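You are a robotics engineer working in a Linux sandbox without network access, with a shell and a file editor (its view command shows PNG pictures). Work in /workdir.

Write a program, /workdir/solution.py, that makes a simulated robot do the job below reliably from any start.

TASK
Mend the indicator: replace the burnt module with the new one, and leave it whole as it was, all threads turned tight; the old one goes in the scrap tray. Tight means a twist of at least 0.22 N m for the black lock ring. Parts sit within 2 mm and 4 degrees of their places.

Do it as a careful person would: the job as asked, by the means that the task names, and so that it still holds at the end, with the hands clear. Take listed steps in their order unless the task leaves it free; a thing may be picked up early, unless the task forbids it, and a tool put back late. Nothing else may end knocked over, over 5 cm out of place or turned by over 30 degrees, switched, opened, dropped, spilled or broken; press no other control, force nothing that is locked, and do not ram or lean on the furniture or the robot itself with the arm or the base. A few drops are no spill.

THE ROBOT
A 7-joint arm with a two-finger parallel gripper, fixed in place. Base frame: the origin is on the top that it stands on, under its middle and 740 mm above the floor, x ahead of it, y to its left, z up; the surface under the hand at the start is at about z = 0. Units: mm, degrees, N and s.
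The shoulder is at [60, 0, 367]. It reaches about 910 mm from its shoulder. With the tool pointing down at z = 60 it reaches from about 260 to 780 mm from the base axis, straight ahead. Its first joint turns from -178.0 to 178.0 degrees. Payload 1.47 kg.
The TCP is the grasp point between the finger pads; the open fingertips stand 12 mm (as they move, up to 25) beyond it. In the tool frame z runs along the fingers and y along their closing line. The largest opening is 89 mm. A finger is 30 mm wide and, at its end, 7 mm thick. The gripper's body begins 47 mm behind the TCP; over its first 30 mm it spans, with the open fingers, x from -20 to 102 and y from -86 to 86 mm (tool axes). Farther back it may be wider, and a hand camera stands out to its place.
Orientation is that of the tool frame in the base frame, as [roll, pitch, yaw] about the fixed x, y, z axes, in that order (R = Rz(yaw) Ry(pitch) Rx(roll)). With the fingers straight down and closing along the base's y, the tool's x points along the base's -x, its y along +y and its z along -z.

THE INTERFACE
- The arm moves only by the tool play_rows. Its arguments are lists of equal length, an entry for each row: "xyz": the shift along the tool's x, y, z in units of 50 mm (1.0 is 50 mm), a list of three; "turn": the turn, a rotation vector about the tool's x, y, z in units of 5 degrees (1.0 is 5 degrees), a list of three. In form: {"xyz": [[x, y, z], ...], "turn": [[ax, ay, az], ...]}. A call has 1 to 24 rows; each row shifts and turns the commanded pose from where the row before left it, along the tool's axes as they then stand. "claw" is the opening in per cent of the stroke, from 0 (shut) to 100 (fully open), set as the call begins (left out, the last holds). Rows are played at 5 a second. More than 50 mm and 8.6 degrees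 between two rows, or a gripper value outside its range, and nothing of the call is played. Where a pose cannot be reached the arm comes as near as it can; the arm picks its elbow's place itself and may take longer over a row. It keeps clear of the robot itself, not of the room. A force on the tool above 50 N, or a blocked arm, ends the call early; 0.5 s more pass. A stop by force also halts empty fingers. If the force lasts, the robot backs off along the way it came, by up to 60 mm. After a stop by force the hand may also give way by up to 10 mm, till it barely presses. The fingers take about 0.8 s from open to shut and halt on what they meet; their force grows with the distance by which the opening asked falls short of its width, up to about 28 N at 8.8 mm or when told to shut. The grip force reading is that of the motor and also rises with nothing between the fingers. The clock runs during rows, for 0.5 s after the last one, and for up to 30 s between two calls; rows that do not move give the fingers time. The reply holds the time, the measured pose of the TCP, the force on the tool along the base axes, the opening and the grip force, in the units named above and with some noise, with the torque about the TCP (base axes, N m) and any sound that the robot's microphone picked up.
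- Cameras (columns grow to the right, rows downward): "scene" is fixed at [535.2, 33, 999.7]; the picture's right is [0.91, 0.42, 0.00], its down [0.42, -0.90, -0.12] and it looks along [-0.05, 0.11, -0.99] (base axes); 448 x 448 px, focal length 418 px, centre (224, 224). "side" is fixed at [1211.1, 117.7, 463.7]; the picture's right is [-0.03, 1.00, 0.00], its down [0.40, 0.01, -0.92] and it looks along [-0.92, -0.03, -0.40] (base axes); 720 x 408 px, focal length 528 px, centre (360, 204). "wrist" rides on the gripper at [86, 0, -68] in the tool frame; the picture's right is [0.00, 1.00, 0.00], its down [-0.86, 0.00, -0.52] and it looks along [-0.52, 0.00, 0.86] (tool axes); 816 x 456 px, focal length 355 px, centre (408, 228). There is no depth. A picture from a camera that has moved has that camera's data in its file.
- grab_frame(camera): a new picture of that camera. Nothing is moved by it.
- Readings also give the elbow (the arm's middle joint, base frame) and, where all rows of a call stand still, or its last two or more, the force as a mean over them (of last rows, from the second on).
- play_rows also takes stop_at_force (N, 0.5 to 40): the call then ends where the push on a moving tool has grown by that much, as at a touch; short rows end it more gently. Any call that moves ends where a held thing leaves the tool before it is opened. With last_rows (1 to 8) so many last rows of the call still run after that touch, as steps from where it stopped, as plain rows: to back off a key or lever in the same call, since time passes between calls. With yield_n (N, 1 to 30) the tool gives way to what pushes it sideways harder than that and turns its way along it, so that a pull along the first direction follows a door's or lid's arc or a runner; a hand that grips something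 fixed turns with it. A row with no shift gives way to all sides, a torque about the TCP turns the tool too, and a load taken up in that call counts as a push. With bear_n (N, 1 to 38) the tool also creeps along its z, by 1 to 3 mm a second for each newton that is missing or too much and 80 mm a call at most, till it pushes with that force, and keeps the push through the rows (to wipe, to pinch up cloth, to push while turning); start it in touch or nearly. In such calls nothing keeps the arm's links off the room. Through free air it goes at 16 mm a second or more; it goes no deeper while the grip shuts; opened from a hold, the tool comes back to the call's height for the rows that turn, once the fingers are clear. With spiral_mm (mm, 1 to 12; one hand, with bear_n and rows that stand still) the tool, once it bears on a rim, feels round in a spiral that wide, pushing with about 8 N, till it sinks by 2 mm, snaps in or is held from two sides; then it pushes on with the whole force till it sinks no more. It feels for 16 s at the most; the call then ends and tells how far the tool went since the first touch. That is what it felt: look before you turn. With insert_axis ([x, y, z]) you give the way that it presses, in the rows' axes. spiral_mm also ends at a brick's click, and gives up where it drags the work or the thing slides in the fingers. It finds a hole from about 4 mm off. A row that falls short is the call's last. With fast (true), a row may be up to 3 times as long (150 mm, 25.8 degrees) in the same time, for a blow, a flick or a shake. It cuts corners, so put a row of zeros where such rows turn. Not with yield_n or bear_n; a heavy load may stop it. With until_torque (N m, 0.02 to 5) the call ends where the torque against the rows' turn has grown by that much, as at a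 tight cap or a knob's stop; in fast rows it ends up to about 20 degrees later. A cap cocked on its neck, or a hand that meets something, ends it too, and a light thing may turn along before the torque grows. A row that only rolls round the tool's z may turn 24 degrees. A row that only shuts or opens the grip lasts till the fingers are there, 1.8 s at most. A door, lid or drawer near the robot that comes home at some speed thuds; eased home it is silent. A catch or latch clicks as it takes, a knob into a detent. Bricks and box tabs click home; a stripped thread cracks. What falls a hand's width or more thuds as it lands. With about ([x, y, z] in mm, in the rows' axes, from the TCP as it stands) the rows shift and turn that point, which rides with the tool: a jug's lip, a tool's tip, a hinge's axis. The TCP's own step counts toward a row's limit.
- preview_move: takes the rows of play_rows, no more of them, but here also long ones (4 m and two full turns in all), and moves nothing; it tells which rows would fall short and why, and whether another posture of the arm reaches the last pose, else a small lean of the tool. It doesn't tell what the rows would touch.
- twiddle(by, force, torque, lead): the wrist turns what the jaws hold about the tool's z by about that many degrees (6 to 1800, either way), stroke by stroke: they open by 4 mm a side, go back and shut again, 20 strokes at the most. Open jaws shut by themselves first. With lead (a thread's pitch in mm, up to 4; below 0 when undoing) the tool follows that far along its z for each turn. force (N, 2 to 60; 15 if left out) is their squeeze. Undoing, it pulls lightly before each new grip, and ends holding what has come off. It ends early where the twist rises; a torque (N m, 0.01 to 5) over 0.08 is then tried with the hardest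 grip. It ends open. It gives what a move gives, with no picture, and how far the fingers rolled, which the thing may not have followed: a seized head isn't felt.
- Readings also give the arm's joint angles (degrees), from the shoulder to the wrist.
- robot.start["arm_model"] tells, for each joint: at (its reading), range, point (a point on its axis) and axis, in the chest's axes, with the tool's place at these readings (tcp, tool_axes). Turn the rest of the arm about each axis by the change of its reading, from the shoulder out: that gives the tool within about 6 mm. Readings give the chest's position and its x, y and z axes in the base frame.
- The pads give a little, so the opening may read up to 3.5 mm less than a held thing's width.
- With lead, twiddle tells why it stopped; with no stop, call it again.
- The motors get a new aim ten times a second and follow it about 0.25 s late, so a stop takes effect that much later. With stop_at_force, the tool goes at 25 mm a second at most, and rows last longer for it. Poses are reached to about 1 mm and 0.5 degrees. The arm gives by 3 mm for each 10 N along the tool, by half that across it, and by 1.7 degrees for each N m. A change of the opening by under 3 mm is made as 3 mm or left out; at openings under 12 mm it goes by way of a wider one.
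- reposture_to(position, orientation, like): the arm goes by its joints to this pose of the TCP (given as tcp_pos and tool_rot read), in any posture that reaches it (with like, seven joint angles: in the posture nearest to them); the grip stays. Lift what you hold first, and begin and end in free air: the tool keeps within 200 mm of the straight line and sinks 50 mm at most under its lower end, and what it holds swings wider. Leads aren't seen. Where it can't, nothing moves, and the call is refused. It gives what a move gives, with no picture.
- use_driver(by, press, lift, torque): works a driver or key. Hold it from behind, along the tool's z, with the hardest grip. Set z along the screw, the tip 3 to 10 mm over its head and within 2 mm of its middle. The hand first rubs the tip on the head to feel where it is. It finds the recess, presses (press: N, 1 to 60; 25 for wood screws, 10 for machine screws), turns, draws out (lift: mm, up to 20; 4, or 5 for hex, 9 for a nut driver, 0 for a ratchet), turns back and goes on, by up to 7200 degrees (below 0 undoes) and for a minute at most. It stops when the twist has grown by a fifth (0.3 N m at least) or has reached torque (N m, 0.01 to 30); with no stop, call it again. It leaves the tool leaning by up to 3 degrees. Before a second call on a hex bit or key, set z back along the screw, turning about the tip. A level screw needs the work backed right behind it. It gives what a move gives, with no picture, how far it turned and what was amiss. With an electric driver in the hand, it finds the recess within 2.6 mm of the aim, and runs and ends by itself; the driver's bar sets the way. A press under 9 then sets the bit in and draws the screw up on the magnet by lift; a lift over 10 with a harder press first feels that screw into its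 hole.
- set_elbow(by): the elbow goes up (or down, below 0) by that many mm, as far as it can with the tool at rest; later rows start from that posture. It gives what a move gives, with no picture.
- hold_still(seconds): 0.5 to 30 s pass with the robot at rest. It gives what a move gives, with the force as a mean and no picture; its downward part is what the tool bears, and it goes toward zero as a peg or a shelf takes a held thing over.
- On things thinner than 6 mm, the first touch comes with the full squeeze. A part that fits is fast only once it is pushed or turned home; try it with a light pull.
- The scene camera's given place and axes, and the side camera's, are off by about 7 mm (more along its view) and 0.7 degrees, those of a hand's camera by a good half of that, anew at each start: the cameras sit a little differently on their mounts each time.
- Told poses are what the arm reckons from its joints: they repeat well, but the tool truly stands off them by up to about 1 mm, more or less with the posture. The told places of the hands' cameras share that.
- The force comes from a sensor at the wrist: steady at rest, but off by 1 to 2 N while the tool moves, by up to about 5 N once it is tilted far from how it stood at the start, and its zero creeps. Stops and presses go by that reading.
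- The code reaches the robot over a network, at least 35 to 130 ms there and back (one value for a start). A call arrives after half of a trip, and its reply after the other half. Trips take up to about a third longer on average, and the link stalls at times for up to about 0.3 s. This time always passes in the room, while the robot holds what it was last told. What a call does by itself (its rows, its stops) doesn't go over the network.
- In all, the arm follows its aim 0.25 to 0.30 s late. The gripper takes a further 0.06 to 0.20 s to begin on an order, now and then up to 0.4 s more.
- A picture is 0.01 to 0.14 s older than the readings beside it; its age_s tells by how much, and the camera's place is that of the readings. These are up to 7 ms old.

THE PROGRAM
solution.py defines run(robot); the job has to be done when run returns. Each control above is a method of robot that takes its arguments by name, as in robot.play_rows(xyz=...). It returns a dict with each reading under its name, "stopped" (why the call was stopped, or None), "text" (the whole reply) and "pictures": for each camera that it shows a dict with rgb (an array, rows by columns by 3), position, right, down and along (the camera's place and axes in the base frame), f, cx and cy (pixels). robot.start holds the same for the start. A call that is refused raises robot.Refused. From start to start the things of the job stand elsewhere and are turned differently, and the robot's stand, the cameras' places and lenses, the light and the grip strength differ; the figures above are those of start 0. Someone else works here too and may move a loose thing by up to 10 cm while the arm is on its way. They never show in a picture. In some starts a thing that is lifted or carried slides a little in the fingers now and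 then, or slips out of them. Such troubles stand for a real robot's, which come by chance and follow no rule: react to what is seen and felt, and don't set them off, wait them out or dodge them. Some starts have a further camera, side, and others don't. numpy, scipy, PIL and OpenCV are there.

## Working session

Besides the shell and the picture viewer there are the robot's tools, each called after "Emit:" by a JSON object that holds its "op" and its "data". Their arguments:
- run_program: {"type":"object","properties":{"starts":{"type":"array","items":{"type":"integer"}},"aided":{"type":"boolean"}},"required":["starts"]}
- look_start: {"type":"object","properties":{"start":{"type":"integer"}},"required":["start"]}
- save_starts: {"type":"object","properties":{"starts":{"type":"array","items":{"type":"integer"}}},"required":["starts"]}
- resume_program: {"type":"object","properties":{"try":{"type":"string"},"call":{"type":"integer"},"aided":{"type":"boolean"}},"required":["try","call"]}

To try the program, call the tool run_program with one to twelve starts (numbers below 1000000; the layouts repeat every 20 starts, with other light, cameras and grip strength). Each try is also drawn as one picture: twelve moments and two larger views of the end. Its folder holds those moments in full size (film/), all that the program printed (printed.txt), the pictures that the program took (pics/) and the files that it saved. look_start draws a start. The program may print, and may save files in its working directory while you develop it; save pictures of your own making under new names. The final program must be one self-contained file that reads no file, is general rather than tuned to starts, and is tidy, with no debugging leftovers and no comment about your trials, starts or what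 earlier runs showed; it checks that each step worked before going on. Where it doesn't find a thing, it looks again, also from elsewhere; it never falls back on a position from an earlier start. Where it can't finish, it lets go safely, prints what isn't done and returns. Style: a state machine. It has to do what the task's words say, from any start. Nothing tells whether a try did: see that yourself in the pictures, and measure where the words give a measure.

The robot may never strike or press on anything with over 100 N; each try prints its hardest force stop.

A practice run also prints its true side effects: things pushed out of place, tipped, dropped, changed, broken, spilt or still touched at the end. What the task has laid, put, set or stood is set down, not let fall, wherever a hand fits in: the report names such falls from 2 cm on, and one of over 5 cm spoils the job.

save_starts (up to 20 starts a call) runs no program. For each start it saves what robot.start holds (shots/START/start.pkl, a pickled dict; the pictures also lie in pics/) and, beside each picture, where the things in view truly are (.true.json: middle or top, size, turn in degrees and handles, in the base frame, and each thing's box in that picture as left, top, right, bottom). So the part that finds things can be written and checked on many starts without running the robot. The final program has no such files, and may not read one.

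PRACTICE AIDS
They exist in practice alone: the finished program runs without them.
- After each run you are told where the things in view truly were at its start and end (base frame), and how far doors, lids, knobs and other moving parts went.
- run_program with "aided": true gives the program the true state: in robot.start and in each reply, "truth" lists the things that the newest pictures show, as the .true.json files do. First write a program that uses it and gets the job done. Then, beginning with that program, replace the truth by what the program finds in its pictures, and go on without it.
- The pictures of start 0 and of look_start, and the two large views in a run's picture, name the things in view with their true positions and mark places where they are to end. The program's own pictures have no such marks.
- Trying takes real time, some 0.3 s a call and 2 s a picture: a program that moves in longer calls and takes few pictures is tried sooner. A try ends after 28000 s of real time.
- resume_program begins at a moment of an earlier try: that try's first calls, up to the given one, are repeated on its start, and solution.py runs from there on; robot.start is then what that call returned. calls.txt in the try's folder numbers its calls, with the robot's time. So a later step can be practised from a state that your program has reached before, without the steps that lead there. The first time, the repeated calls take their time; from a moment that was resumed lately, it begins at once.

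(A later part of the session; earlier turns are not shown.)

```bash
cd /workdir; cat src/g_job.py
```

```text
# ---------------------------------------------------------------- the job

class State(Enum):
    SURVEY = auto()
    UNSCREW = auto()
    NEXT = auto()
    LOCATE = auto()
    PICK = auto()
    PARK = auto()
    SCRAP = auto()
    SEAT = auto()
    TIGHTEN = auto()
    VERIFY = auto()
    LEAVE = auto()
    END = auto()


class Job:
    """The state machine. Its agenda lists parts, each with the state that puts it where it is to go."""

    LEAD, SWING, WAG, ASKEW, PATIENCE = 2.0, 80.0, 7.5, 4.0, 26
    NUDGES = ((0.0, 0.0), (0.0, 0.0), (-0.7, 0.0), (0.7, 0.0), (0.0, 0.7), (0.0, -0.7), (-1.3, 0.0), (1.3, 0.0))

    def __init__(self, robot):
        self.parts = self.new, self.burnt, reflector, diffuser, self.dome, self.ring = lamp_parts()
        self.lamp, self.bin, self.spares = Lamp(self.dome), Tray('scrap tray', 'red'), Tray('spares tray', 'yellow')
        self.bench = Bench(self.lamp, (self.bin, self.spares), self.parts)
        self.robot, self.arm = robot, Arm(robot)
        self.hand = Hand(self.arm, self.bench)
        self.finder = Finder(self.hand, Eyes(self.arm))
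        self.stack = [self.new, reflector, diffuser, self.dome, self.ring]
        self.agenda = [*((part, State.PARK) for part in self.stack[:0:-1]), (self.burnt, State.SCRAP),
                       *((part, State.SEAT) for part in self.stack)]
        self.untouched = {self.burnt, reflector, diffuser, self.dome}
        self.headings, self.offered, self.balked = {}, set(), set()
        self.setbacks, self.placed, self.tight, self.mended = 0, False, False, False
        self.handlers = {State.SURVEY: self.survey, State.UNSCREW: self.unscrew, State.NEXT: self.next,
                         State.LOCATE: self.locate, State.PICK: self.pick, State.PARK: self.park, State.SCRAP: self.scrap,
                         State.SEAT: self.seat, State.TIGHTEN: self.tighten, State.VERIFY: self.verify, State.LEAVE: self.leave}

    def run(self):
        state = State.SURVEY
        while state is not State.END:
            try:
                state = self.handlers[state]()
            except (Trouble, self.robot.Refused) as trouble:
                state = self.recover(state, trouble)
            if self.setbacks > self.PATIENCE and state is not State.END:
                state = State.LEAVE
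        self.report()

    @property
    def part(self):
        return self.agenda[0][0]

    @property
    def goal(self):
        return self.agenda[0][1]

    def home(self, part):
        return part.standing(self.lamp.pose, Lamp.TIGHT if part is self.ring and self.tight else part.seat)

    def below(self, part):
        return self.stack[self.stack.index(part) - 1]

    def wish(self, part):
        """The heading for a part: the one it was set down with, so that it goes back turned as it was."""
        return self.headings.get(part, radial(part.centre))

    def in_seat(self, part):
        home = self.home(part)
        return apart(part.centre, home) < 2.0 and abs(part.centre[2] - home[2]) < 1.6 and tilt(part.axis) < 5.5

    def arrived(self, part, goal):
        if goal is State.PARK:
            return apart(part.centre, self.lamp.pose) > 95.0
        if goal is State.SCRAP:
            return self.bin.pose is not None and self.bin.inside(part.centre, Tray.HALF, -8.0) and part.centre[2] < 18.0
        return self.in_seat(part)

    # ------------------------------------------------------------ states

    def survey(self):
        self.arm.open(STROKE)
        self.finder.survey()
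        for part in self.untouched:
            part.centre = self.home(part)
        self.ring.centre = self.ring.standing(self.lamp.pose, Lamp.TIGHT)
        return State.UNSCREW

    def unscrew(self):
        arm, ring = self.arm, self.ring
        self.tight = False
        for _ in range(10):
            self.take_ring(-self.SWING)
            self.turn_ring(-2.0 * self.SWING, 20.0)
            before = arm.pos
            if ring.centre[2] > self.home(ring)[2] - 2.0 and not arm.feel(5.0 * UP, 4.0, 1.0):
                self.finder.take_hold(ring, ring.centre + arm.pos - before)
                self.draw_out()
                return State.PARK
        raise Trouble('the lock ring does not come off')

    def next(self):
        self.agenda.pop(0)
        self.placed = False
        if not self.agenda:
            return State.TIGHTEN
        return State.PICK if self.part in self.untouched else State.LOCATE

    def locate(self):
        part = self.part
        self.hand.clear()
        self.arm.open(STROKE)
        if part.centre is None:
            self.finder.find_tray(self.spares)
            part.centre = part.standing(self.spares.pose, Tray.FLOOR)
        self.finder.find(part, self.wish(part))
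        if self.arrived(part, self.goal):
            return State.NEXT
        if self.placed:
            self.placed = False
            self.setback(f'the {part.name} has to be taken again')
        if part in self.offered:
            self.check_below()
        return State.NEXT if self.arrived(part, self.goal) else State.PICK

    def pick(self):
        arm, hand, part = self.arm, self.hand, self.part
        self.untouched.discard(part)
        pos, heading, pitch, opening = hand.grip_pose(part, self.wish(part))
        hand.clear()
        arm.open(opening)
        hand.reach_in(pos, heading, pitch)
        hand.squeeze(part)
        self.finder.take_hold(part, part.centre - ((part.centre - arm.pos) @ arm.rot[:, 1]) * arm.rot[:, 1])
        self.draw_out()
        return self.goal

    def park(self):
        return self.put(self.bench.free_spots(self.arm.pos))

    def scrap(self):
        self.finder.find_tray(self.bin)
        spots = sorted(product((-22.0, 0.0, 22.0), (-18.0, 0.0, 18.0), (0.0,)), key=np.linalg.norm)
        return self.put(self.bin.place(self.bin.pose, np.array(spots)))

    def seat(self):
        """Lowers the part into the lamp; where it stops short, it is raised a little and nudged.

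        All but the ring, which would bind, are wagged. One that is held askew, or won't go in, is parked and taken afresh."""
        arm, hand, part = self.arm, self.hand, self.part
        if abs(righting(hand.lean)) > self.ASKEW:
            return State.PARK
        self.offered.add(part)
        hand.hover(*self.seat_pose())
        self.finder.check_load()
        aim, heading, pitch = self.seat_pose()
        rise = self.bench.floor(self.lamp.pose) - part.seat
        for misses, nudge in enumerate(self.NUDGES):
            arm.settle(aim + turned(heading * UP) @ (*nudge, rise + 3.0), heading, pitch)
            touched = arm.feel((aim[2] - 7.0 - arm.pos[2]) * UP, 4.0, 1.0, 0.0 if part is self.ring else self.WAG)
            rise = arm.pos[2] - aim[2]
            if touched and rise < part.slack + 0.3 * misses:
                arm.settle(aim + rise * UP, heading, pitch)
                hand.release()
                part.centre, part.axis, self.headings[part], self.placed = self.home(part), UP, heading, True
                return State.LOCATE
        self.draw_out()
        self.setback(f'the {part.name} does not go into its seat', 2)
        self.check_below()
        return State.PARK

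    def tighten(self):
        """Runs the ring down until the twist rises, then turns it tight. Pads that slip are asked for a little less."""
        self.ring.centre, self.ring.axis = at(self.lamp.pose, self.ring.centre[2]), UP
        twist = 0.44
        for _ in range(14):
            self.take_ring(self.SWING)
            if self.turn_ring(2.0 * self.SWING, 10.0, until_torque=0.15):
                self.tight = self.turn_tight(twist)
                if self.tight:
                    return State.VERIFY
                twist = max(0.3, twist - 0.04)
        raise Trouble('the lock ring does not get tight')

    def verify(self):
        self.arm.open(STROKE)
        self.hand.clear()
        for part in (self.ring, self.dome):
            part.centre = self.home(part)
            self.finder.find(part, self.wish(part))
        self.mended = self.in_seat(self.ring) and self.in_seat(self.dome)
        if self.mended:
            return State.LEAVE
        self.setback('the lock ring is tight, but the lamp does not look shut')
        self.ring.centre, self.ring.axis = at(self.lamp.pose, self.ring.centre[2]), UP
        self.agenda = [(self.ring, State.PARK), (self.dome, State.SEAT), (self.ring, State.SEAT)]
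        return State.UNSCREW

    def leave(self):
        """Lets go of what is still held, once it rests on something, and takes the hand well up."""
        arm = self.arm
        if self.hand.load is not None:
            with suppress(Trouble):
                self.hand.hover(*self.hand.put_pose(self.bench.free_spots(arm.pos), radial(arm.pos)))
            arm.feel(-arm.pos[2] * UP, 3.0, 2.0)
            self.hand.release()
        arm.open(arm.width + 14.0)
        if self.lamp.pose is not None:
            self.hand.hover(at(self.lamp.pose, 250.0), radial(self.lamp.pose), 0.0)
        return State.END

    # ------------------------------------------------------------ their moves

    def take_ring(self, swing):
        """Shuts the fingers on the lock ring, wherever it is on its thread."""
        arm, ring = self.arm, self.ring
        pos, heading = ring.centre + (fingertip(ring.width) - ring.bite) * UP, radial(ring.centre) + swing
        arm.open(2.0 * ring.shape.radius + 14.0)
        if arm.skew > 50.0 or np.linalg.norm(arm.pos - pos) > 7.0:
            self.hand.reach_in(pos, heading, 0.0)
        arm.settle(pos, heading)
        self.hand.squeeze(ring)

    def turn_ring(self, angle, step, **options):
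        """Turns the gripped ring, clockwise if angle is above zero; tells whether the twist stopped it."""
        arm, ring = self.arm, self.ring
        before = arm.heading
        stopped = arm.screw(angle, self.LEAD, step, **options)
        foot = ring.centre[2] - ring.shape.height / 2 + self.LEAD * wrap(arm.heading - before) / 360.0
        ring.centre = ring.standing(ring.centre, np.clip(foot, Lamp.TIGHT, ring.seat))
        return stopped

    def turn_tight(self, twist):
        """Turns the ring on in small steps; tells whether the mean of the last readings has reached twist."""
        readings = [0.0] * 3
        while len(readings) < 22:
            self.turn_ring(1.5, 1.5)
            readings.append(self.arm.twist)
            if np.mean(readings[-4:]) > twist:
                return True
        return False

    def draw_out(self):
        """Lifts the load slowly clear of what it sits on or round, so that it drags nothing along."""
        centre = self.hand.load_pose()[0]
        depth = self.bench.floor(centre) + 3.0 - centre[2] + self.part.shape.height / 2
        if depth > 5.0 and self.arm.feel(depth * UP, 15.0, 1.0):
            raise Trouble(f'the {self.part.name} sticks')

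    def seat_pose(self):
        """The hand's pose at which its load stands upright in the lamp, midway between its axis and the part below."""
        part, heading, pitch = self.part, radial(self.lamp.pose), righting(self.hand.lean)
        home = self.home(part)
        if part is not self.new:
            home = (home + at(self.below(part).centre, home[2])) / 2
        return home - attitude(heading, pitch) @ self.hand.offset, heading, pitch

    def put(self, spots):
        hand, part, wish = self.hand, self.part, radial(spots[0])
        hand.hover(*hand.put_pose(spots, wish))
        self.finder.check_load()
        pos, heading, pitch = hand.put_pose(spots, wish)
        if not hand.lower(pos, heading, pitch):
            return self.balk(pos)
        hand.release()
        part.centre, part.axis = part.standing(part.centre, self.bench.floor(part.centre, part)), UP
        self.headings[part], self.placed = heading, True
        return State.NEXT if self.arrived(part, self.goal) and self.finder.shows(part) else State.LOCATE

    # ------------------------------------------------------------ setbacks

    def setback(self, what, weight=1):
        print(what)
        self.setbacks += weight

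    def recover(self, state, trouble):
        self.setback(f'{state.name.lower()}: {trouble}', 7 if isinstance(trouble, Missing) else 1)
        if state is State.LEAVE:
            return State.END
        if isinstance(trouble, Dropped):
            self.hand.lose()
        if self.hand.load is not None:
            self.check_below()
            return State.PARK
        if isinstance(trouble, Missing) and state is State.LOCATE and self.part in self.stack[1:-1]:
            self.agenda.insert(0, (self.stack[self.stack.index(self.part) + 1], State.PARK))
            return self.lift_off()
        return state if state in (State.SURVEY, State.UNSCREW, State.TIGHTEN, State.VERIFY) else State.LOCATE

    def check_below(self):
        """A part that has failed to go in may have upset the one under it; so it is parked, and that one is looked at first."""
        part = self.part
        self.offered.discard(part)
        if self.goal is State.SEAT and part is not self.new:
            self.agenda[:0] = [(part, State.PARK), (self.below(part), State.SEAT)]

    def balk(self, pos):
        """A load that stops short of pos is tried elsewhere. If it does so again, what is stuck in it is pushed home."""
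        part = self.part
        self.setback(f'the {part.name} does not land where it should')
        self.bench.blocked.append(self.hand.load_pose()[0])
        if part not in self.balked or part not in self.stack[2:]:
            self.balked.add(part)
            return State.PARK
        self.arm.feel(min(pos[2] - self.arm.pos[2], 0.0) * UP, 15.0, 1.0)
        self.hand.release()
        part.centre = part.standing(part.centre, max(0.0, part.seat - self.below(part).seat))
        self.check_below()
        return self.lift_off()

    def lift_off(self):
        """The part seems to have carried off the one below it, so it is moved on to lay that bare."""
        below = self.below(self.part)
        below.centre, below.axis = below.standing(self.part.centre, 0.0), UP
        self.untouched.discard(below)
        return State.PICK

    def report(self):
        for part, goal in self.agenda:
            print(f'not done: {goal.name.lower()} the {part.name}')
        print('the indicator is mended' if self.mended else 'not done: the lock ring is not seen to be home and tight')


def run(robot):
    Job(robot).run()
```

```bash
cd /workdir; cat src/a_arm.py src/b_view.py
```

```text
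"""Replaces the burnt module of an indicator lamp.

The hand camera is calibrated on the indicator's plate. Every part is then found by laying its
outline on the pictures, and a state machine strips the lamp and builds it up again.
"""
from contextlib import suppress
from enum import Enum, auto
from functools import cached_property
from itertools import chain, product

import cv2
import numpy as np
from numpy.lib.stride_tricks import sliding_window_view
from scipy import ndimage
from scipy.spatial.transform import Rotation

UP = np.array([0.0, 0.0, 1.0])
SHOULDER = np.array([60.0, 0.0, 367.0])
FLANGE = 247.0
STROKE = 89.0
HIGH = 340.0


class Trouble(Exception):
    """A step did not work; the state machine may try it again."""


class Missing(Trouble):
    """A thing was not found, from any side."""


class Dropped(Trouble):
    """The held part has left the fingers."""


# ---------------------------------------------------------------- geometry

def wrap(angle):
    return (angle + 180.0) % 360.0 - 180.0


def first(items):
    return items[0]


def at(xy, z):
    """Places at the level z."""
    xy = np.asarray(xy, float)[..., :2]
    return np.concatenate([xy, np.broadcast_to(z, xy.shape[:-1])[..., None]], axis=-1)


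def apart(here, there):
    """Distance across the table."""
    return np.linalg.norm(np.asarray(here)[..., :2] - np.asarray(there)[..., :2], axis=-1)


def direction(heading, lean=90.0):
    """The unit vector that leans from the vertical towards heading."""
    heading, lean = np.radians([heading, lean])
    return np.array([np.sin(lean) * np.cos(heading), np.sin(lean) * np.sin(heading), np.cos(lean)])


def bearing(vector):
    return float(np.degrees(np.arctan2(vector[1], vector[0])))


def tilt(axis):
    return float(np.degrees(np.arccos(np.clip(axis[2], -1.0, 1.0))))


def radial(pos):
    return bearing(pos[:2] - SHOULDER[:2])


def turned(rotvec):
    return Rotation.from_rotvec(rotvec, degrees=True).as_matrix()


def frame(axis):
    """Some axes whose z is axis."""
    side = np.cross([0.0, 1.0, 0.0] if abs(axis[1]) < 0.9 else [1.0, 0.0, 0.0], axis)
    side /= np.linalg.norm(side)
    return np.stack([side, np.cross(axis, side), axis], axis=1)


# ---------------------------------------------------------------- the arm

def attitude(heading, pitch=0.0):
    """Tool axes with a level closing line; the camera lies towards heading, and pitch raises it."""
    return Rotation.from_euler('ZYX', [heading, -pitch, 180.0], degrees=True).as_matrix()


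def within_reach(pos, heading, pitch):
    """Whether the arm takes a pose with its joints well inside their ranges."""
    flange = pos - FLANGE * attitude(heading, pitch)[:, 2] - SHOULDER
    return np.hypot(*flange[:2]) > 232.0 and np.linalg.norm(flange) < 700.0 and abs(wrap(heading - radial(pos))) < 111.0


def route(start, end, step):
    """Poses on a way that bends round the shoulder; the wrist never rolls through its dead zone."""
    start, end = (np.array([apart(pos, SHOULDER), radial(pos), pos[2], wrap(heading - radial(pos)), pitch])
                  for pos, heading, pitch in (start, end))
    way = end - start
    way[1] = wrap(way[1])
    length = np.linalg.norm([way[0], np.radians(way[1]) * max(start[0], end[0]), way[2]])
    count = int(np.ceil(max(1.0, length / step, np.hypot(way[1] + way[3], way[4]) / 7.5)))
    return [(at(SHOULDER + radius * direction(angle), z), angle + roll, pitch)
            for radius, angle, z, roll, pitch in np.linspace(start, start + way, count + 1)[1:]]


def fingertip(width):
    """How far the fingertips stand beyond the TCP at an opening."""
    return float(np.interp(width, [22, 32, 40, 48, 58, 70, 89], [25.6, 25.2, 24.6, 23.5, 21.8, 19.0, 12.5]))


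def finger_boxes(width, tip, grow=0.0):
    """Boxes (low, high) in the tool frame that hold the fingers."""
    boxes = []
    for half, thick, near, far in ((15.0, 7.5, 0.0, 15.0), (16.0, 13.0, 15.0, 39.0), (18.0, 36.0, 39.0, 73.0)):
        for side in (-1.0, 1.0):
            inner, outer = side * width / 2, side * (width / 2 + thick + grow)
            boxes.append((np.array([-half - grow, min(inner, outer), tip - far]),
                          np.array([half + grow, max(inner, outer), tip - near + grow])))
    return boxes


def box_points(boxes, spacing):
    """Points on the lower face and the two x faces of each box."""
    points = []
    for low, high in boxes:
        x, y, z = (np.linspace(a, b, int((b - a) / spacing) + 2) for a, b in zip(low, high))
        points += product(x, y, z[-1:])
        points += product(x[[0, -1]], y, z[:-1:2])
    return np.array(points)


BODY = box_points([((-20.0, -86.0, -77.0), (102.0, 86.0, -47.0)), ((-55.0, -60.0, -260.0), (115.0, 60.0, -77.0))], 16.0)


class Arm:
    """Moves in base coordinates, reckoned from the measured pose."""

    def __init__(self, robot):
        self.robot = robot
        self.held_width = None
        self.read(robot.start)

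    @property
    def pose(self):
        return self.pos, self.heading, self.pitch

    @property
    def skew(self):
        """How far the elbow or the wrist has wandered to one side, where the arm is less exact and may get stuck."""
        return max(abs(self.joints[2]), abs(self.joints[4]))

    def read(self, reply):
        self.pos = np.array(reply['tcp_pos'], float)
        self.rot = Rotation.from_euler('xyz', reply['tool_rot'], degrees=True).as_matrix()
        self.pitch, self.heading = -reply['tool_rot'][1], reply['tool_rot'][2]
        self.width = reply['grip_width']
        self.twist = reply['wrist_torque'][2]
        self.joints = reply['joint angles']
        stop = reply.get('stopped') or ''
        if self.held_width is not None and ('left the tool' in stop or self.width < 0.3 * self.held_width):
            self.held_width = None
            raise Dropped('it slipped out of the fingers')
        return stop

    def play(self, xyz, turn, **options):
        """Plays up to 24 rows; tells whether a stop that was asked for ended them."""
        stop = self.read(self.robot.play_rows(xyz=xyz, turn=turn, **options))
        if stop and 'asked' not in stop:
            raise Trouble(stop)
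        return bool(stop)

    def move(self, pos, heading, pitch=0.0, step=30.0, **options):
        poses = route(self.pose, (pos, heading, pitch), step)
        for begin in range(0, len(poses), 23):
            here, rot, xyz, turn = self.pos, self.rot, [], []
            for there, *angles in poses[begin:begin + 23]:
                goal = attitude(*angles)
                xyz.append((rot.T @ (there - here) / 50.0).tolist())
                turn.append((Rotation.from_matrix(rot.T @ goal).as_rotvec(degrees=True) / 5.0).tolist())
                here, rot = there, goal
            if self.play(xyz + [[0, 0, 0]], turn + [[0, 0, 0]], **options):
                return True
        return False

    def settle(self, pos, heading, pitch=0.0):
        """Corrects the pose until it reads as near to pos as the arm's steps allow."""
        for within in (0.35, 0.4, 0.45, 0.55, 0.65, 0.8, 1.0, 2.0):
            if apart(self.pos, pos) < within and abs(self.pos[2] - pos[2]) < 0.6 + within \
                    and max(abs(wrap(self.heading - heading)), abs(self.pitch - pitch)) < 0.6 + within:
                return
            self.move(pos, heading, pitch, step=15.0)
        raise Trouble('the arm does not reach its aim')

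    def feel(self, shift, force, step, wag=0.0):
        """Goes straight by shift until the tool is pushed back with force; tells whether it was.

        With wag it twists to and fro about the vertical, by so much a row, so that friction doesn't jam a close fit."""
        count = int(np.ceil(np.linalg.norm(shift) / step))
        row = (self.rot.T @ shift / max(count, 1) / 50.0).tolist()
        turns = [(sign * wag / 5.0 * self.rot[2]).tolist() for sign in (1, 1, -1, -1, -1, -1, 1, 1) * 3]
        chunks = [min(24, count - done) for done in range(0, count, 24)]
        return any(self.play([row] * rows, turns[:rows], stop_at_force=force) for rows in chunks)

    def screw(self, angle, lead, step, **options):
        """Rolls about the tool's z, clockwise from above, and advances by lead for each turn."""
        count = int(np.ceil(abs(angle) / step))
        part = angle / count
        return self.play([[0, 0, lead * part / 360.0 / 50.0]] * count, [[0, 0, part / 5.0]] * count, **options)

    def open(self, width):
        self.held_width = None
        self.play([[0, 0, 0]], [[0, 0, 0]], claw=min(100.0, 100.0 * width / STROKE))

    def shut(self):
        self.play([[0, 0, 0]], [[0, 0, 0]], claw=0.0)

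    def rest(self):
        self.read(self.robot.hold_still(seconds=0.5))

    def unfold(self, heading):
        """Goes high up, into the posture with the elbow up and the wrist in the middle of its range."""
        pos = at(SHOULDER + 400.0 * direction(heading), HIGH)
        self.move(at(self.pos, max(HIGH, self.pos[2])), self.heading, self.pitch)
        try:
            self.read(self.robot.reposture_to(position=pos.tolist(), orientation=[180.0, 0.0, heading],
                                              like=[heading, -15.0, 0.0, 130.0, 0.0, 65.0, 0.0]))
        except self.robot.Refused:
            self.move(pos, heading)


# ---------------------------------------------------------------- pictures

def crosses_box(eye, points, low, high):
    """Which lines of sight from eye to points pass through a box."""
    way = points - eye
    way = np.where(np.abs(way) < 1e-9, 1e-9, way)
    lower, upper = (low - eye) / way, (high - eye) / way
    enter, leave = np.minimum(lower, upper).max(axis=-1), np.maximum(lower, upper).min(axis=-1)
    return (enter < leave) & (enter < 1.0) & (leave > 0.0)


def firmness(slope):
    """Between 0 for the picture's grain and 1 for a clear edge."""
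    return np.clip((slope - 0.12) / 0.45, 0.0, 1.0)


class View:
    """One picture with its camera; hand is the pose and opening of the gripper that carries the camera."""

    def __init__(self, picture, eye=None, hand=None):
        self.rgb = np.asarray(picture['rgb'], np.float32)
        self.tone = cv2.GaussianBlur(np.sqrt(self.rgb + 12.0), (0, 0), 0.7)
        self.f, self.middle = picture['f'], np.array([picture['cx'], picture['cy']]) - 0.5
        self.told_eye = np.array(picture['position'] if eye is None else eye, float)
        self.told_axes = np.array([picture[name] for name in ('right', 'down', 'along')], float)
        self.hand = hand
        self.remount(np.zeros(6))

    @cached_property
    def coarse(self):
        """The same view at half the size, in which a rough guess still meets the edges."""
        right, down, along = self.axes
        cx, cy = (self.middle + 0.5) / 2
        rgb = cv2.resize(self.rgb, None, fx=0.5, fy=0.5, interpolation=cv2.INTER_AREA)
        return View(dict(rgb=rgb, f=self.f / 2, cx=cx, cy=cy, right=right, down=down, along=along), self.eye, self.hand)

    def remount(self, mount):
        """Corrects the camera by a shift and a turn in its own axes."""
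        self.eye = self.told_eye + mount[:3] @ self.told_axes
        self.axes = turned(mount[3:]) @ self.told_axes

    def project(self, points):
        local = (points - self.eye) @ self.axes.T
        return self.middle + self.f * local[..., :2] / np.maximum(local[..., 2:], 1e-3)

    def cast(self, pixels, z):
        """Where the rays through pixels meet the level z."""
        rays = (pixels - self.middle) / self.f @ self.axes[:2] + self.axes[2]
        return self.eye + rays * (z - self.eye[2]) / np.minimum(rays[..., 2:], -1e-3)

    def scale(self, point):
        """Pixels for each mm at a point."""
        return self.f / max((point - self.eye) @ self.axes[2], 40.0)

    def sample(self, image, pixels):
        """The image's values at rows of pixels; zero outside it."""
        return cv2.remap(image, np.clip(pixels, -9.0, 9000.0).astype(np.float32), None, cv2.INTER_LINEAR)

    def sees(self, points):
        """Which points lie in the picture and are not behind a finger."""
        pixels = self.project(points)
        seen = np.all((pixels > 4.0) & (pixels < np.array(self.rgb.shape[1::-1]) - 5.0), axis=-1)
        if self.hand is not None:
            pos, rot, width = self.hand
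            eye, local = (self.eye - pos) @ rot, (points - pos) @ rot
            for low, high in finger_boxes(width - 0.6, fingertip(width), 1.8):
                seen &= ~crosses_box(eye, local, low, high)
        return seen

    @cached_property
    def colours(self):
        hue, vivid, bright = cv2.split(cv2.cvtColor(cv2.GaussianBlur(self.rgb, (0, 0), 0.8) / 255.0, cv2.COLOR_RGB2HSV))
        mat = (hue > 145) & (hue < 203) & (vivid > 0.2) & (bright > 0.08)
        usual = np.median(bright[mat]) if mat.any() else 0.35
        masks = {'mat': mat,
                 'amber': (hue > 16) & (hue < 37) & (vivid > 0.5) & (bright > 0.28),
                 'yellow': (hue > 38) & (hue < 58) & (vivid > 0.42) & (bright > 0.15),
                 'red': ((hue < 12) | (hue > 345)) & (vivid > 0.42) & (bright > 0.15),
                 'pale': (vivid < 0.27) & (bright > 0.85 * usual),
                 'dark': ~mat & (vivid < 0.55) & (bright < 1.15 * usual)}
        return {name: mask.astype(np.float32) for name, mask in masks.items()}

    @cached_property
    def field(self):
        """Edges as vectors at twice their normal's angle, so that clutter cancels along a line."""
        dx, dy = (cv2.Sobel(self.tone, -1, *order) / 8.0 for order in ((1, 0), (0, 1)))
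        xx, yy, xy = (cv2.GaussianBlur(part.sum(axis=2), (0, 0), 0.6) for part in (dx * dx, dy * dy, dx * dy))
        return np.stack([xx - yy, 2.0 * xy], axis=2) * (firmness(np.sqrt(xx + yy)) / (xx + yy + 1e-9))[..., None]

    def normals(self, points, tangents):
        pixels = self.project(points)
        along = self.project(points + 0.1 * tangents) - pixels
        return pixels, along[:, ::-1] * [1.0, -1.0] / (np.linalg.norm(along, axis=1, keepdims=True) + 1e-9)

    def scan(self, points, tangents, reach):
        """Slides model lines over the picture; gives the share of them on edges at best, and that shift."""
        seen = self.sees(points)
        if seen.sum() < max(10, 0.4 * len(points)):
            return 0.0, np.zeros(2)
        pixels, normals = self.normals(points[seen], tangents[seen])
        cells, reach = np.round(pixels).astype(int), int(reach)
        low, high = cells.min(axis=0), cells.max(axis=0)
        patch = cv2.warpAffine(self.field, np.float32([[1, 0, reach - low[0]], [0, 1, reach - low[1]]]),
                               tuple((high - low + 2 * reach + 1).tolist()), flags=cv2.INTER_NEAREST)
        windows = sliding_window_view(patch, (2 * reach + 1,) * 2, axis=(0, 1))[tuple((cells - low).T[::-1])]
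        wanted = np.stack([normals[:, 0] ** 2 - normals[:, 1] ** 2, 2.0 * normals.prod(axis=1)], axis=1)
        scores = np.tensordot(wanted.astype(np.float32), windows, 2) / max(len(cells), 0.75 * len(points))
        row, column = np.unravel_index(scores.argmax(), scores.shape)
        return float(scores[row, column]), np.array([column - reach, row - reach], float)

    def edges(self, points, tangents, reach):
        """For points of model lines: the nearest edge across each, its normal and its firmness."""
        pixels, normals = self.normals(points, tangents)
        steps = np.arange(-np.ceil(2 * reach) - 2, np.ceil(2 * reach) + 3) / 2.0
        line, along = pixels[:, None] + steps[:, None] * normals[:, None], normals[:, None, ::-1] * [-1.0, 1.0]
        colour = sum(self.sample(self.tone, line + s * along) for s in (-1.2, 0.0, 1.2)) / 3.0
        slope = np.linalg.norm(colour[:, 2:] - colour[:, :-2], axis=2)
        before, peak, after = slope[:, :-2], slope[:, 1:-1], slope[:, 2:]
        merit = (peak >= before) * (peak > after) * np.sqrt(np.minimum(peak, 2.5)) * np.exp(-(steps[2:-2] / reach) ** 2)
        pick = np.arange(len(points)), merit.argmax(axis=1)
        bend = np.minimum(before[pick] - 2 * peak[pick] + after[pick], -1e-6)
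        offsets = steps[2:-2][pick[1]] + 0.25 * np.clip((before[pick] - after[pick]) / bend, -1, 1)
        return pixels + offsets[:, None] * normals, normals, firmness(peak[pick]) * (merit[pick] > 0)

    def cover(self, points):
        """A mask of all that lies within the outline of points."""
        mask = np.zeros(self.rgb.shape[:2], np.uint8)
        hull = cv2.convexHull(np.round(np.clip(self.project(points), -3000, 3000)).astype(np.int32))
        return cv2.fillConvexPoly(mask, hull, 1) > 0

    def patches(self, mask, z, least, most):
        """The middles, at the level z, of the mask's patches whose area in square mm lies between two limits."""
        _, _, stats, pixels = cv2.connectedComponentsWithStats(mask.astype(np.uint8))
        return [middle for middle, area in zip(self.cast(pixels[1:], z), stats[1:, cv2.CC_STAT_AREA])
                if least < area / self.scale(middle) ** 2 < most and apart(middle, SHOULDER) < 900.0]


class Eyes:
    """Takes pictures. The hand camera's place is reckoned from the TCP and corrected by mount."""

    def __init__(self, arm):
        self.arm, self.mount = arm, np.zeros(6)
        self.lever = None

    def look(self):
        arm = self.arm
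        arm.rest()
        picture = arm.robot.grab_frame(camera='wrist')['pictures']['wrist']
        axes = np.array([picture[name] for name in ('right', 'down', 'along')], float)
        if self.lever is None:
            self.lever = axes @ (picture['position'] - arm.pos)
        view = View(picture, arm.pos + self.lever @ axes, (arm.pos, arm.rot, arm.width))
        view.remount(self.mount)
        return view

    def overview(self):
        return View(self.arm.robot.grab_frame(camera='scene')['pictures']['scene'])


def align(views, lines, place, spread, reaches, start=None):
    """Fits parameters so that model lines lie on the edges of the views.

    lines(values, view) gives points and tangents in the model's own frame, and place(values, view, points)
    puts such points into the base frame. spread tells how far each parameter may stray from start."""
    spread = np.array(spread, float)
    values = start = np.zeros(len(spread)) if start is None else start
    for reach in reaches:
        matches = []
        for view in views:
            points, tangents = lines(values, view)
            world = place(values, view, points)
            tangents, seen = place(values, view, points + tangents) - world, view.sees(world)
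            if seen.sum() >= 8:
                matches.append((view, points[seen], *view.edges(world[seen], tangents[seen], reach)))
        if not matches:
            break

        def misses(trial):
            return np.concatenate([((view.project(place(trial, view, points)) - found) * normals).sum(axis=1)
                                   for view, points, found, normals, _ in matches])

        trust = np.concatenate([match[4] for match in matches])
        miss = misses(values)
        slope = np.stack([(misses(values + 0.01 * unit) - miss) / 0.01 for unit in np.eye(len(values))], axis=1)
        step = np.zeros(len(values))
        for _ in range(4):
            weight = trust / (1.0 + ((miss + slope @ step) / (0.3 * reach)) ** 2) ** 2
            step = -np.linalg.solve(slope.T @ (weight[:, None] * slope) + np.diag(spread ** -2),
                                    slope.T @ (weight * miss) + (values - start) / spread ** 2)
        values = values + step
    return values
```

```bash
cd /workdir; cat src/c_shape.py src/d_bench.py
```

```text
# ---------------------------------------------------------------- the parts

class Shape:
    """A round body, given by its cross-section: (radius, height) corners, anticlockwise from its foot.

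    Its own frame has the origin halfway up its axis. marks are circles drawn on its ends."""

    def __init__(self, section, marks=()):
        self.corners = np.array(section, float)
        self.radius, self.height = self.corners.max(axis=0)
        self.corners[:, 1] -= self.height / 2
        self.marks = [(r, z - self.height / 2) for r, z in marks]
        sides = np.roll(self.corners, -1, axis=0) - self.corners
        self.normals = sides[:, ::-1] * [1.0, -1.0] / np.linalg.norm(sides, axis=1, keepdims=True)
        self.solid = np.zeros((int(self.height * 8) + 17, int(self.radius * 8) + 9), np.uint8)
        cv2.fillPoly(self.solid, [np.round((self.corners + [0, self.height / 2 + 1]) * 8).astype(np.int32)], 1)
        self.hull = np.array([r * direction(angle) + z * UP for r, z in self.corners for angle in range(0, 360, 20)])

    def depth(self, axis):
        """How far the body reaches below its middle."""
        return -float((self.hull @ frame(axis)[2]).min())

    def contains(self, points):
        column = np.minimum(np.hypot(points[..., 0], points[..., 1]) * 8 + 0.5, self.solid.shape[1] - 1)
        row = np.clip((points[..., 2] + self.height / 2 + 1) * 8 + 0.5, 0, self.solid.shape[0] - 1)
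        return self.solid[row.astype(int), column.astype(int)] > 0

    def hides(self, eye, points):
        """Which points the body hides from eye."""
        way = eye - points
        way /= np.linalg.norm(way, axis=1, keepdims=True)
        size = np.hypot(self.radius, self.height / 2)
        depth = np.maximum(np.linspace(-size, size, 48) - (points * way).sum(axis=1, keepdims=True), 0.0)
        return self.contains(points[:, None] + depth[..., None] * way[:, None]).any(axis=1)

    def lines(self, eye, spacing=1.3):
        """The outline, rims and marks that show from eye, as points and tangents."""
        away, facing = np.hypot(eye[0], eye[1]) + 1e-6, np.arctan2(eye[1], eye[0])
        found = []

        def add(r, z, angle, normal, tangent=None):
            r, z, angle = np.broadcast_arrays(r, z, angle + facing)
            out = np.stack([np.cos(angle), np.sin(angle), 0 * angle], axis=1)
            points = r[:, None] * out + z[:, None] * UP
            way = out[:, [1, 0, 2]] * [-1.0, 1.0, 0.0] if tangent is None else tangent[0] * out + tangent[1] * UP
            found.append((points, way, points + 0.35 * (normal[0] * out + normal[1] * UP)))

        def circle(r):
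            return np.linspace(-np.pi, np.pi, int(2 * np.pi * r / spacing), endpoint=False)

        for k, (r, z) in enumerate(self.corners):
            before, after = self.normals[k - 1], self.normals[k]
            if r > 0 and before[0] * after[1] > before[1] * after[0]:
                angle = circle(r)
                lit = [n[0] * (away * np.cos(angle) - r) + n[1] * (eye[2] - z) > 0 for n in (before, after)]
                add(r, z, angle[lit[0] | lit[1] if before @ after < 0.82 else lit[0] ^ lit[1]], before + after)
            cosine = (r - after[1] * (eye[2] - z) / after[0]) / away if after[0] > 0.01 else 1.0
            if abs(cosine) < 1:
                side = self.corners[(k + 1) % len(self.corners)] - (r, z)
                count = max(1, int(np.linalg.norm(side) * away / np.linalg.norm(eye) / spacing))
                s = (np.arange(count) + 0.5) / count
                for angle in (np.arccos(cosine), -np.arccos(cosine)):
                    add(r + s * side[0], z + s * side[1], angle, after, side / np.linalg.norm(side))
        for r, z in self.marks:
            if (eye[2] - z) * z > 0:
                add(r, z, circle(r), (0.0, 2.0 * np.sign(z)))
        points, tangents, lifted = (np.concatenate(column) for column in zip(*found))
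        seen = ~self.hides(eye, lifted)
        return points[seen], tangents[seen]


def arc(r, z, radius, steps):
    """Corners of a rounded upper edge about (r, z)."""
    return [(r + radius * np.cos(angle), z + radius * np.sin(angle)) for angle in np.linspace(0, np.pi / 2, steps)]


class Part:
    """A part of the lamp, and where it was last known to be; centre is None while that isn't on the bench.

    width is what the jaws read on it, and bite how far past its middle the fingertips reach. seat is the height of
    its foot when it is put into the lamp, and slack how far above that it is guided well enough to be let go.
    colour is a mask with the least share of the part that it covers."""

    def __init__(self, name, shape, width, bite, seat, slack, colour):
        self.name, self.shape, self.colour = name, shape, colour
        self.width, self.bite, self.seat, self.slack = width, bite, seat, slack
        self.centre, self.axis, self.fellows = None, UP, []

    def standing(self, xy, foot):
        """Its middle when it stands upright at that level."""
        return at(xy, foot + self.shape.height / 2)

    def hull(self, centre, axis):
        return centre + self.shape.hull @ frame(axis).T

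    def top(self, points, margin):
        if self.centre is None:
            return np.zeros(len(points))
        reach = apart(self.hull(self.centre, self.axis), self.centre).max()
        return (apart(points, self.centre) < reach + margin) * (self.centre[2] + self.shape.depth(-self.axis))

    def screens(self, centre):
        """The other parts that are near enough to hide some of it."""
        return [other for other in self.fellows if other.centre is not None
                and apart(other.centre, centre) < self.shape.radius + other.shape.radius + 15.0
                and other.centre[2] + other.shape.height / 2 > centre[2] - self.shape.height / 2]

    def lines(self, view, centre, rot, spacing=1.3):
        """The points and tangents that show in a view, in its own frame."""
        points, tangents = self.shape.lines((view.eye - centre) @ rot, spacing)
        for other in self.screens(centre):
            axes = frame(other.axis)
            clear = ~other.shape.hides((view.eye - other.centre) @ axes, (centre + points @ rot.T - other.centre) @ axes)
            points, tangents = points[clear], tangents[clear]
        return points, tangents

    def scan(self, view, centre, axis, reach):
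        """The best match within reach of centre, at the same height: its score and its place."""
        rot, scale = frame(axis), view.scale(centre)
        points, tangents = self.lines(view, centre, rot, max(1.3, 2.5 / scale))
        score, shift = view.scan(centre + points @ rot.T, tangents @ rot.T, reach * scale)
        return score, view.cast(view.project(centre) + shift, centre[2])

    def fit(self, views, centre, axis, spread, reaches=(6, 4, 3, 2.5, 2, 1.5, 1.5), axes=np.eye(3)):
        """Refines a pose; spread limits its shift along and its turn about each of axes."""
        rest = frame(axis)

        def pose(values):
            return centre + axes @ values[:3], turned(axes @ values[3:]) @ rest

        def place(values, view, points):
            middle, rot = pose(values)
            return middle + points @ rot.T

        middle, rot = pose(align(views, lambda values, view: self.lines(view, *pose(values)), place, spread, reaches))
        return middle, rot[:, 2]

    def likeness(self, view, centre, axis):
        """How well the picture shows the part in this pose, from 0 to 1."""
        score = self.scan(view, centre, axis, 0.0)[0]
        whole = view.cover(self.hull(centre, axis))
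        if score <= 0.0 or not whole.any():
            return 0.0
        bare = whole.copy()
        for other in self.screens(centre):
            bare &= ~view.cover(other.hull(other.centre, other.axis))
        name, least = self.colour
        return score * min(1.0, view.colours[name][bare if bare.sum() > 0.15 * whole.sum() else whole].mean() / least)


def lamp_parts():
    module = [(0, 0), (11, 0), (11, 13.4), (0, 13.4)]
    reflector = Shape([(14.3, 0), (17.7, 0), (17.7, 18), (15.1, 18), (15.1, 24), (14, 24), (7.2, 15.4), (14.3, 15)])
    diffuser = Shape([(15.6, 0), (17.8, 0), (17.8, 12.5), (15.1, 15.7), (0, 15.7), (0, 7), (15.6, 7)])
    dome = Shape([(19, 0), (24.5, 0), *arc(23.5, 2.3, 1.0, 4), (21.1, 3.3), *arc(11.1, 33, 10.0, 8),
                  (0, 43), (0, 41), (12, 41), (19, 33)])
    ring = Shape([(25.1, 0), (28.7, 0), (28.7, 16), (21.7, 16), (21.7, 12), (25.1, 12)])
    parts = (Part('new module', Shape(module, [(5.3, 13.4)]), 22.0, 0.7, 44.0, 1.5, ('pale', 0.15)),
             Part('burnt module', Shape(module), 22.0, 0.7, 44.0, 1.5, ('dark', 0.5)),
             Part('reflector', reflector, 35.3, 6.0, 44.0, 2.5, ('pale', 0.1)),
             Part('diffuser', diffuser, 35.7, 4.9, 62.0, 2.5, ('pale', 0.85)),
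             Part('dome', dome, 42.0, 7.5, 44.0, 2.5, ('amber', 0.4)),
             Part('lock ring', ring, 57.6, 6.0, 40.0, 24.0, ('dark', 0.25)))
    for part in parts:
        part.fellows = [other for other in parts if other is not part]
    return parts


# ---------------------------------------------------------------- the bench

def rectangle(half, z):
    """Points and tangents along the sides of a level rectangle."""
    points, tangents = [], []
    for k, side in product((0, 1), (-1.0, 1.0)):
        along, across = np.eye(3)[k], np.eye(3)[1 - k]
        steps = np.arange(4.0 - half[k], half[k] - 3.9, 2.5)
        points.append(steps[:, None] * along + side * half[1 - k] * across + z * UP)
        tangents.append(np.tile(along, (len(steps), 1)))
    return np.vstack(points), np.vstack(tangents)


class Fixture:
    """A thing that stands flat on the table; pose is its x, y and yaw.

    It is sought where a patch of its colour has about the right size, and told by its edges."""

    def __init__(self, name, colour):
        self.name, self.colour, self.pose = name, colour, None

    @staticmethod
    def place(pose, points):
        return at(pose, 0.0) + points @ turned(pose[2] * UP).T

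    @staticmethod
    def local(pose, points):
        return (points - at(pose, 0.0)) @ turned(pose[2] * UP)

    def inside(self, points, half, margin=0.0):
        return np.all(np.abs(self.local(self.pose, points)[..., :2]) < np.add(half, margin), axis=-1)

    def match(self, view, pose, reach):
        """The best match within reach of pose: its score and its pose."""
        points, tangents = self.lines(self.local(pose, view.eye))
        middle = at(pose, 16.0)
        score, shift = view.scan(self.place(pose, points), tangents @ turned(pose[2] * UP).T, reach * view.scale(middle))
        return score, np.append(view.cast(view.project(middle) + shift, middle[2])[:2], pose[2])

    def refine(self, view, pose):
        pose = align([view], lambda values, _: self.lines(self.local(values, view.eye)),
                     lambda values, _, points: self.place(values, points), (4.0, 4.0, 3.0), (4, 3, 2, 2), pose)
        return self.match(view, pose, 0.0)[0], pose

    def spot(self, view):
        """The score and the pose of the best match anywhere in the view."""
        found = [(0.0, None)]
        for middle in view.patches(view.colours[self.colour], *self.PATCH):
            rough = view.coarse if view.scale(middle) > 1.3 else view
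            trials = [self.match(rough, np.append(middle[:2], yaw), self.REACH) for yaw in range(0, 180, 3)]
            found.append(self.refine(view, max(trials, key=first)[1]))
        return max(found, key=first)


class Lamp(Fixture):
    """The indicator's fixed part: a plate with two clamps that hold the threaded base."""

    HALF, PATCH, REACH = (70.0, 45.0), (70.0, 700.0, 3200.0), 14.0
    STACK = Shape([(0, 0), (30, 0), (30, 52), (22, 52), (22, 88), (0, 88)])
    TIGHT = 35.0

    def __init__(self, dome):
        super().__init__('indicator', 'amber')
        self.dome = dome
        rim = np.array([direction(angle) for angle in range(0, 360, 24)])
        bolts = [(at(xy, 14.5) + 3.5 * rim, np.cross(UP, rim)) for xy in product((-60.0, 60.0), (-35.0, 35.0))]
        self.plate = [np.vstack(column) for column in zip(rectangle(self.HALF, 12.0), *bolts)]
        self.hull = np.array([*product((-72.0, 72.0), (-47.0, 47.0), (0.0, 15.0)), *product((-63.0, 63.0), (-26.0, 26.0), (48.0,))])

    def lines(self, eye):
        """The edges of the plate, its bolts and the upper part of the dome."""
        stack, dome = self.STACK.height / 2 * UP, self.dome.standing((0.0, 0.0), self.dome.seat)
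        clear = ~self.STACK.hides(eye - stack, self.plate[0] - stack)
        points, tangents = self.dome.shape.lines(eye - dome, 2.0)
        upper = points[:, 2] > -9.0
        return np.vstack([self.plate[0][clear], dome + points[upper]]), np.vstack([self.plate[1][clear], tangents[upper]])

    def top(self, points, margin):
        away = apart(points, self.pose) - margin
        return np.select([away < 13.0, away < 26.0, self.inside(points, (63.0, 11.0), margin), self.inside(points, self.HALF, margin)],
                         [48.0, 44.0, 28.0, 12.0])

    def calibrate(self, views, mount, reaches):
        """Fits the camera's mount and the lamp's pose to all views; gives the mount and the middle score."""
        def lines(values, view):
            view.remount(values[:6])
            return self.lines(self.local(values[6:], view.eye))

        def place(values, view, points):
            view.remount(values[:6])
            return self.place(values[6:], points)

        values = align(views, lines, place, (5, 5, 5, 0.5, 0.5, 0.5, 9, 9, 3), reaches, np.append(mount, self.pose))
        self.pose = values[6:]
        for view in views:
            view.remount(values[:6])
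        return values[:6], np.median([self.match(view, self.pose, 0.0)[0] for view in views])


class Tray(Fixture):
    HALF, PATCH, REACH = (55.0, 50.0), (12.0, 2000.0, 17000.0), 36.0
    FLOOR, RIM, WALL = 4.0, 20.0, 3.0
    hull = np.array([*product((-57.0, 57.0), (-52.0, 52.0), (0.0, 21.0))])

    def lines(self, eye):
        return rectangle(self.HALF, self.RIM)

    def top(self, points, margin):
        return np.select([self.inside(points, self.HALF, -self.WALL - margin), self.inside(points, self.HALF, margin)],
                         [self.FLOOR, self.RIM])

    def follow(self, view):
        """Takes the tray's pose from a view; tells whether it shows there."""
        if self.pose is not None and self.match(view, self.pose, 1.5)[0] > 0.55:
            return True
        score, pose = self.spot(view)
        if score > 0.55:
            self.pose = pose
        return score > 0.55


class Bench:
    """How high things stand on the table: those that are known by their shapes, all else as a relief.

    blocked lists places where a load met something that wasn't known."""

    CELL, UNSEEN = 10.0, 280.0
    STAND = (np.array([-160.0, -120.0]), np.array([135.0, 215.0]), 100.0)

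    def __init__(self, lamp, trays, parts):
        self.lamp, self.trays, self.parts = lamp, trays, parts
        self.grid = np.stack(np.meshgrid(np.arange(-400.0, 1101.0, self.CELL), np.arange(-1000.0, 1001.0, self.CELL),
                                         indexing='ij'), axis=-1)
        self.carved = np.full(self.grid.shape[:2], self.UNSEEN)
        self.relief, self.blocked = self.carved.copy(), []

    @property
    def fixtures(self):
        return [fixture for fixture in (self.lamp, *self.trays) if fixture.pose is not None]

    def covers(self, view, fixtures, without=None):
        """A mask of these fixtures and of the parts whose places are known."""
        hulls = [fixture.place(fixture.pose, fixture.hull) for fixture in fixtures]
        hulls += [part.hull(part.centre, part.axis) for part in self.parts if part.centre is not None and part is not without]
        masks = [view.cover(hull) for hull in hulls if view.sees(hull).any()]
        return ndimage.binary_dilation(np.any(masks, axis=0), iterations=5) if masks else np.zeros(view.rgb.shape[:2], bool)

    def carve(self, view):
        """Lowers the relief to the lowest level through which the view shows the mat or a known thing."""
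        clear = ndimage.binary_opening((view.colours['mat'] > 0) | self.covers(view, self.fixtures), iterations=3)
        for level in np.arange(0.0, self.UNSEEN, 20.0):
            points = at(self.grid, level)
            free = (self.carved > level) & (view.sample(clear.astype(np.float32), view.project(points)) > 0.99)
            free[free] = view.sees(points[free])
            self.carved[free] = level
        self.relief = ndimage.maximum_filter(self.carved, 3)

    def rise(self, points):
        cells = np.round((points[..., :2] - self.grid[0, 0]) / self.CELL).astype(int)
        return self.relief[tuple(np.clip(cells, 0, np.subtract(self.relief.shape, 1)).T)]

    def top(self, points, margin=0.0, without=None):
        """The height of what stands at points, or within margin of them."""
        low, high, height = self.STAND
        stand = np.all((points[:, :2] > low - margin) & (points[:, :2] < high + margin), axis=1) * height
        things = [thing.top(points, margin) for thing in (*self.fixtures, *self.parts) if thing is not without]
        return np.max([self.rise(points), stand, *things], axis=0)

    def floor(self, xy, without=None, margin=0.0):
        return self.top(at(xy, 0.0)[None], margin, without)[0]

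    def resting(self, part, xy):
        """The middle of a part that has come down upright at xy."""
        return part.standing(xy, part.seat if apart(xy, self.lamp.pose) < 10.0 else self.floor(xy, part))

    def free_spots(self, near):
        """Places with bare mat all round them, the handiest first."""
        points = at(self.grid.reshape(-1, 2), 0.0)
        bare = np.all([self.top(points) <= 0.0, *(apart(points, place) > 20.0 for place in self.blocked)], axis=0)
        room = ndimage.distance_transform_edt(bare.reshape(self.relief.shape)).ravel() * self.CELL
        cost = (apart(points, self.lamp.pose) + 0.3 * apart(points, near) + 3.0 * np.maximum(90.0 - room, 0.0)
                + 3.0 * np.maximum(np.abs(apart(points, SHOULDER) - 500.0) - 100.0, 0.0))
        return [points[k] for k in np.argsort(cost) if room[k] > 55.0][:200]

    def strays(self, view, part):
        """Where the view shows something small that isn't accounted for."""
        plain = sum(view.colours[name] for name in ('mat', 'yellow', 'red')) > 0
        foreign = ndimage.binary_opening(~plain & ~self.covers(view, [self.lamp], part))
        return [middle for middle in view.patches(foreign, 10.0, 120.0, 5000.0) if view.sees(middle) and self.rise(middle) < 50.0]
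```

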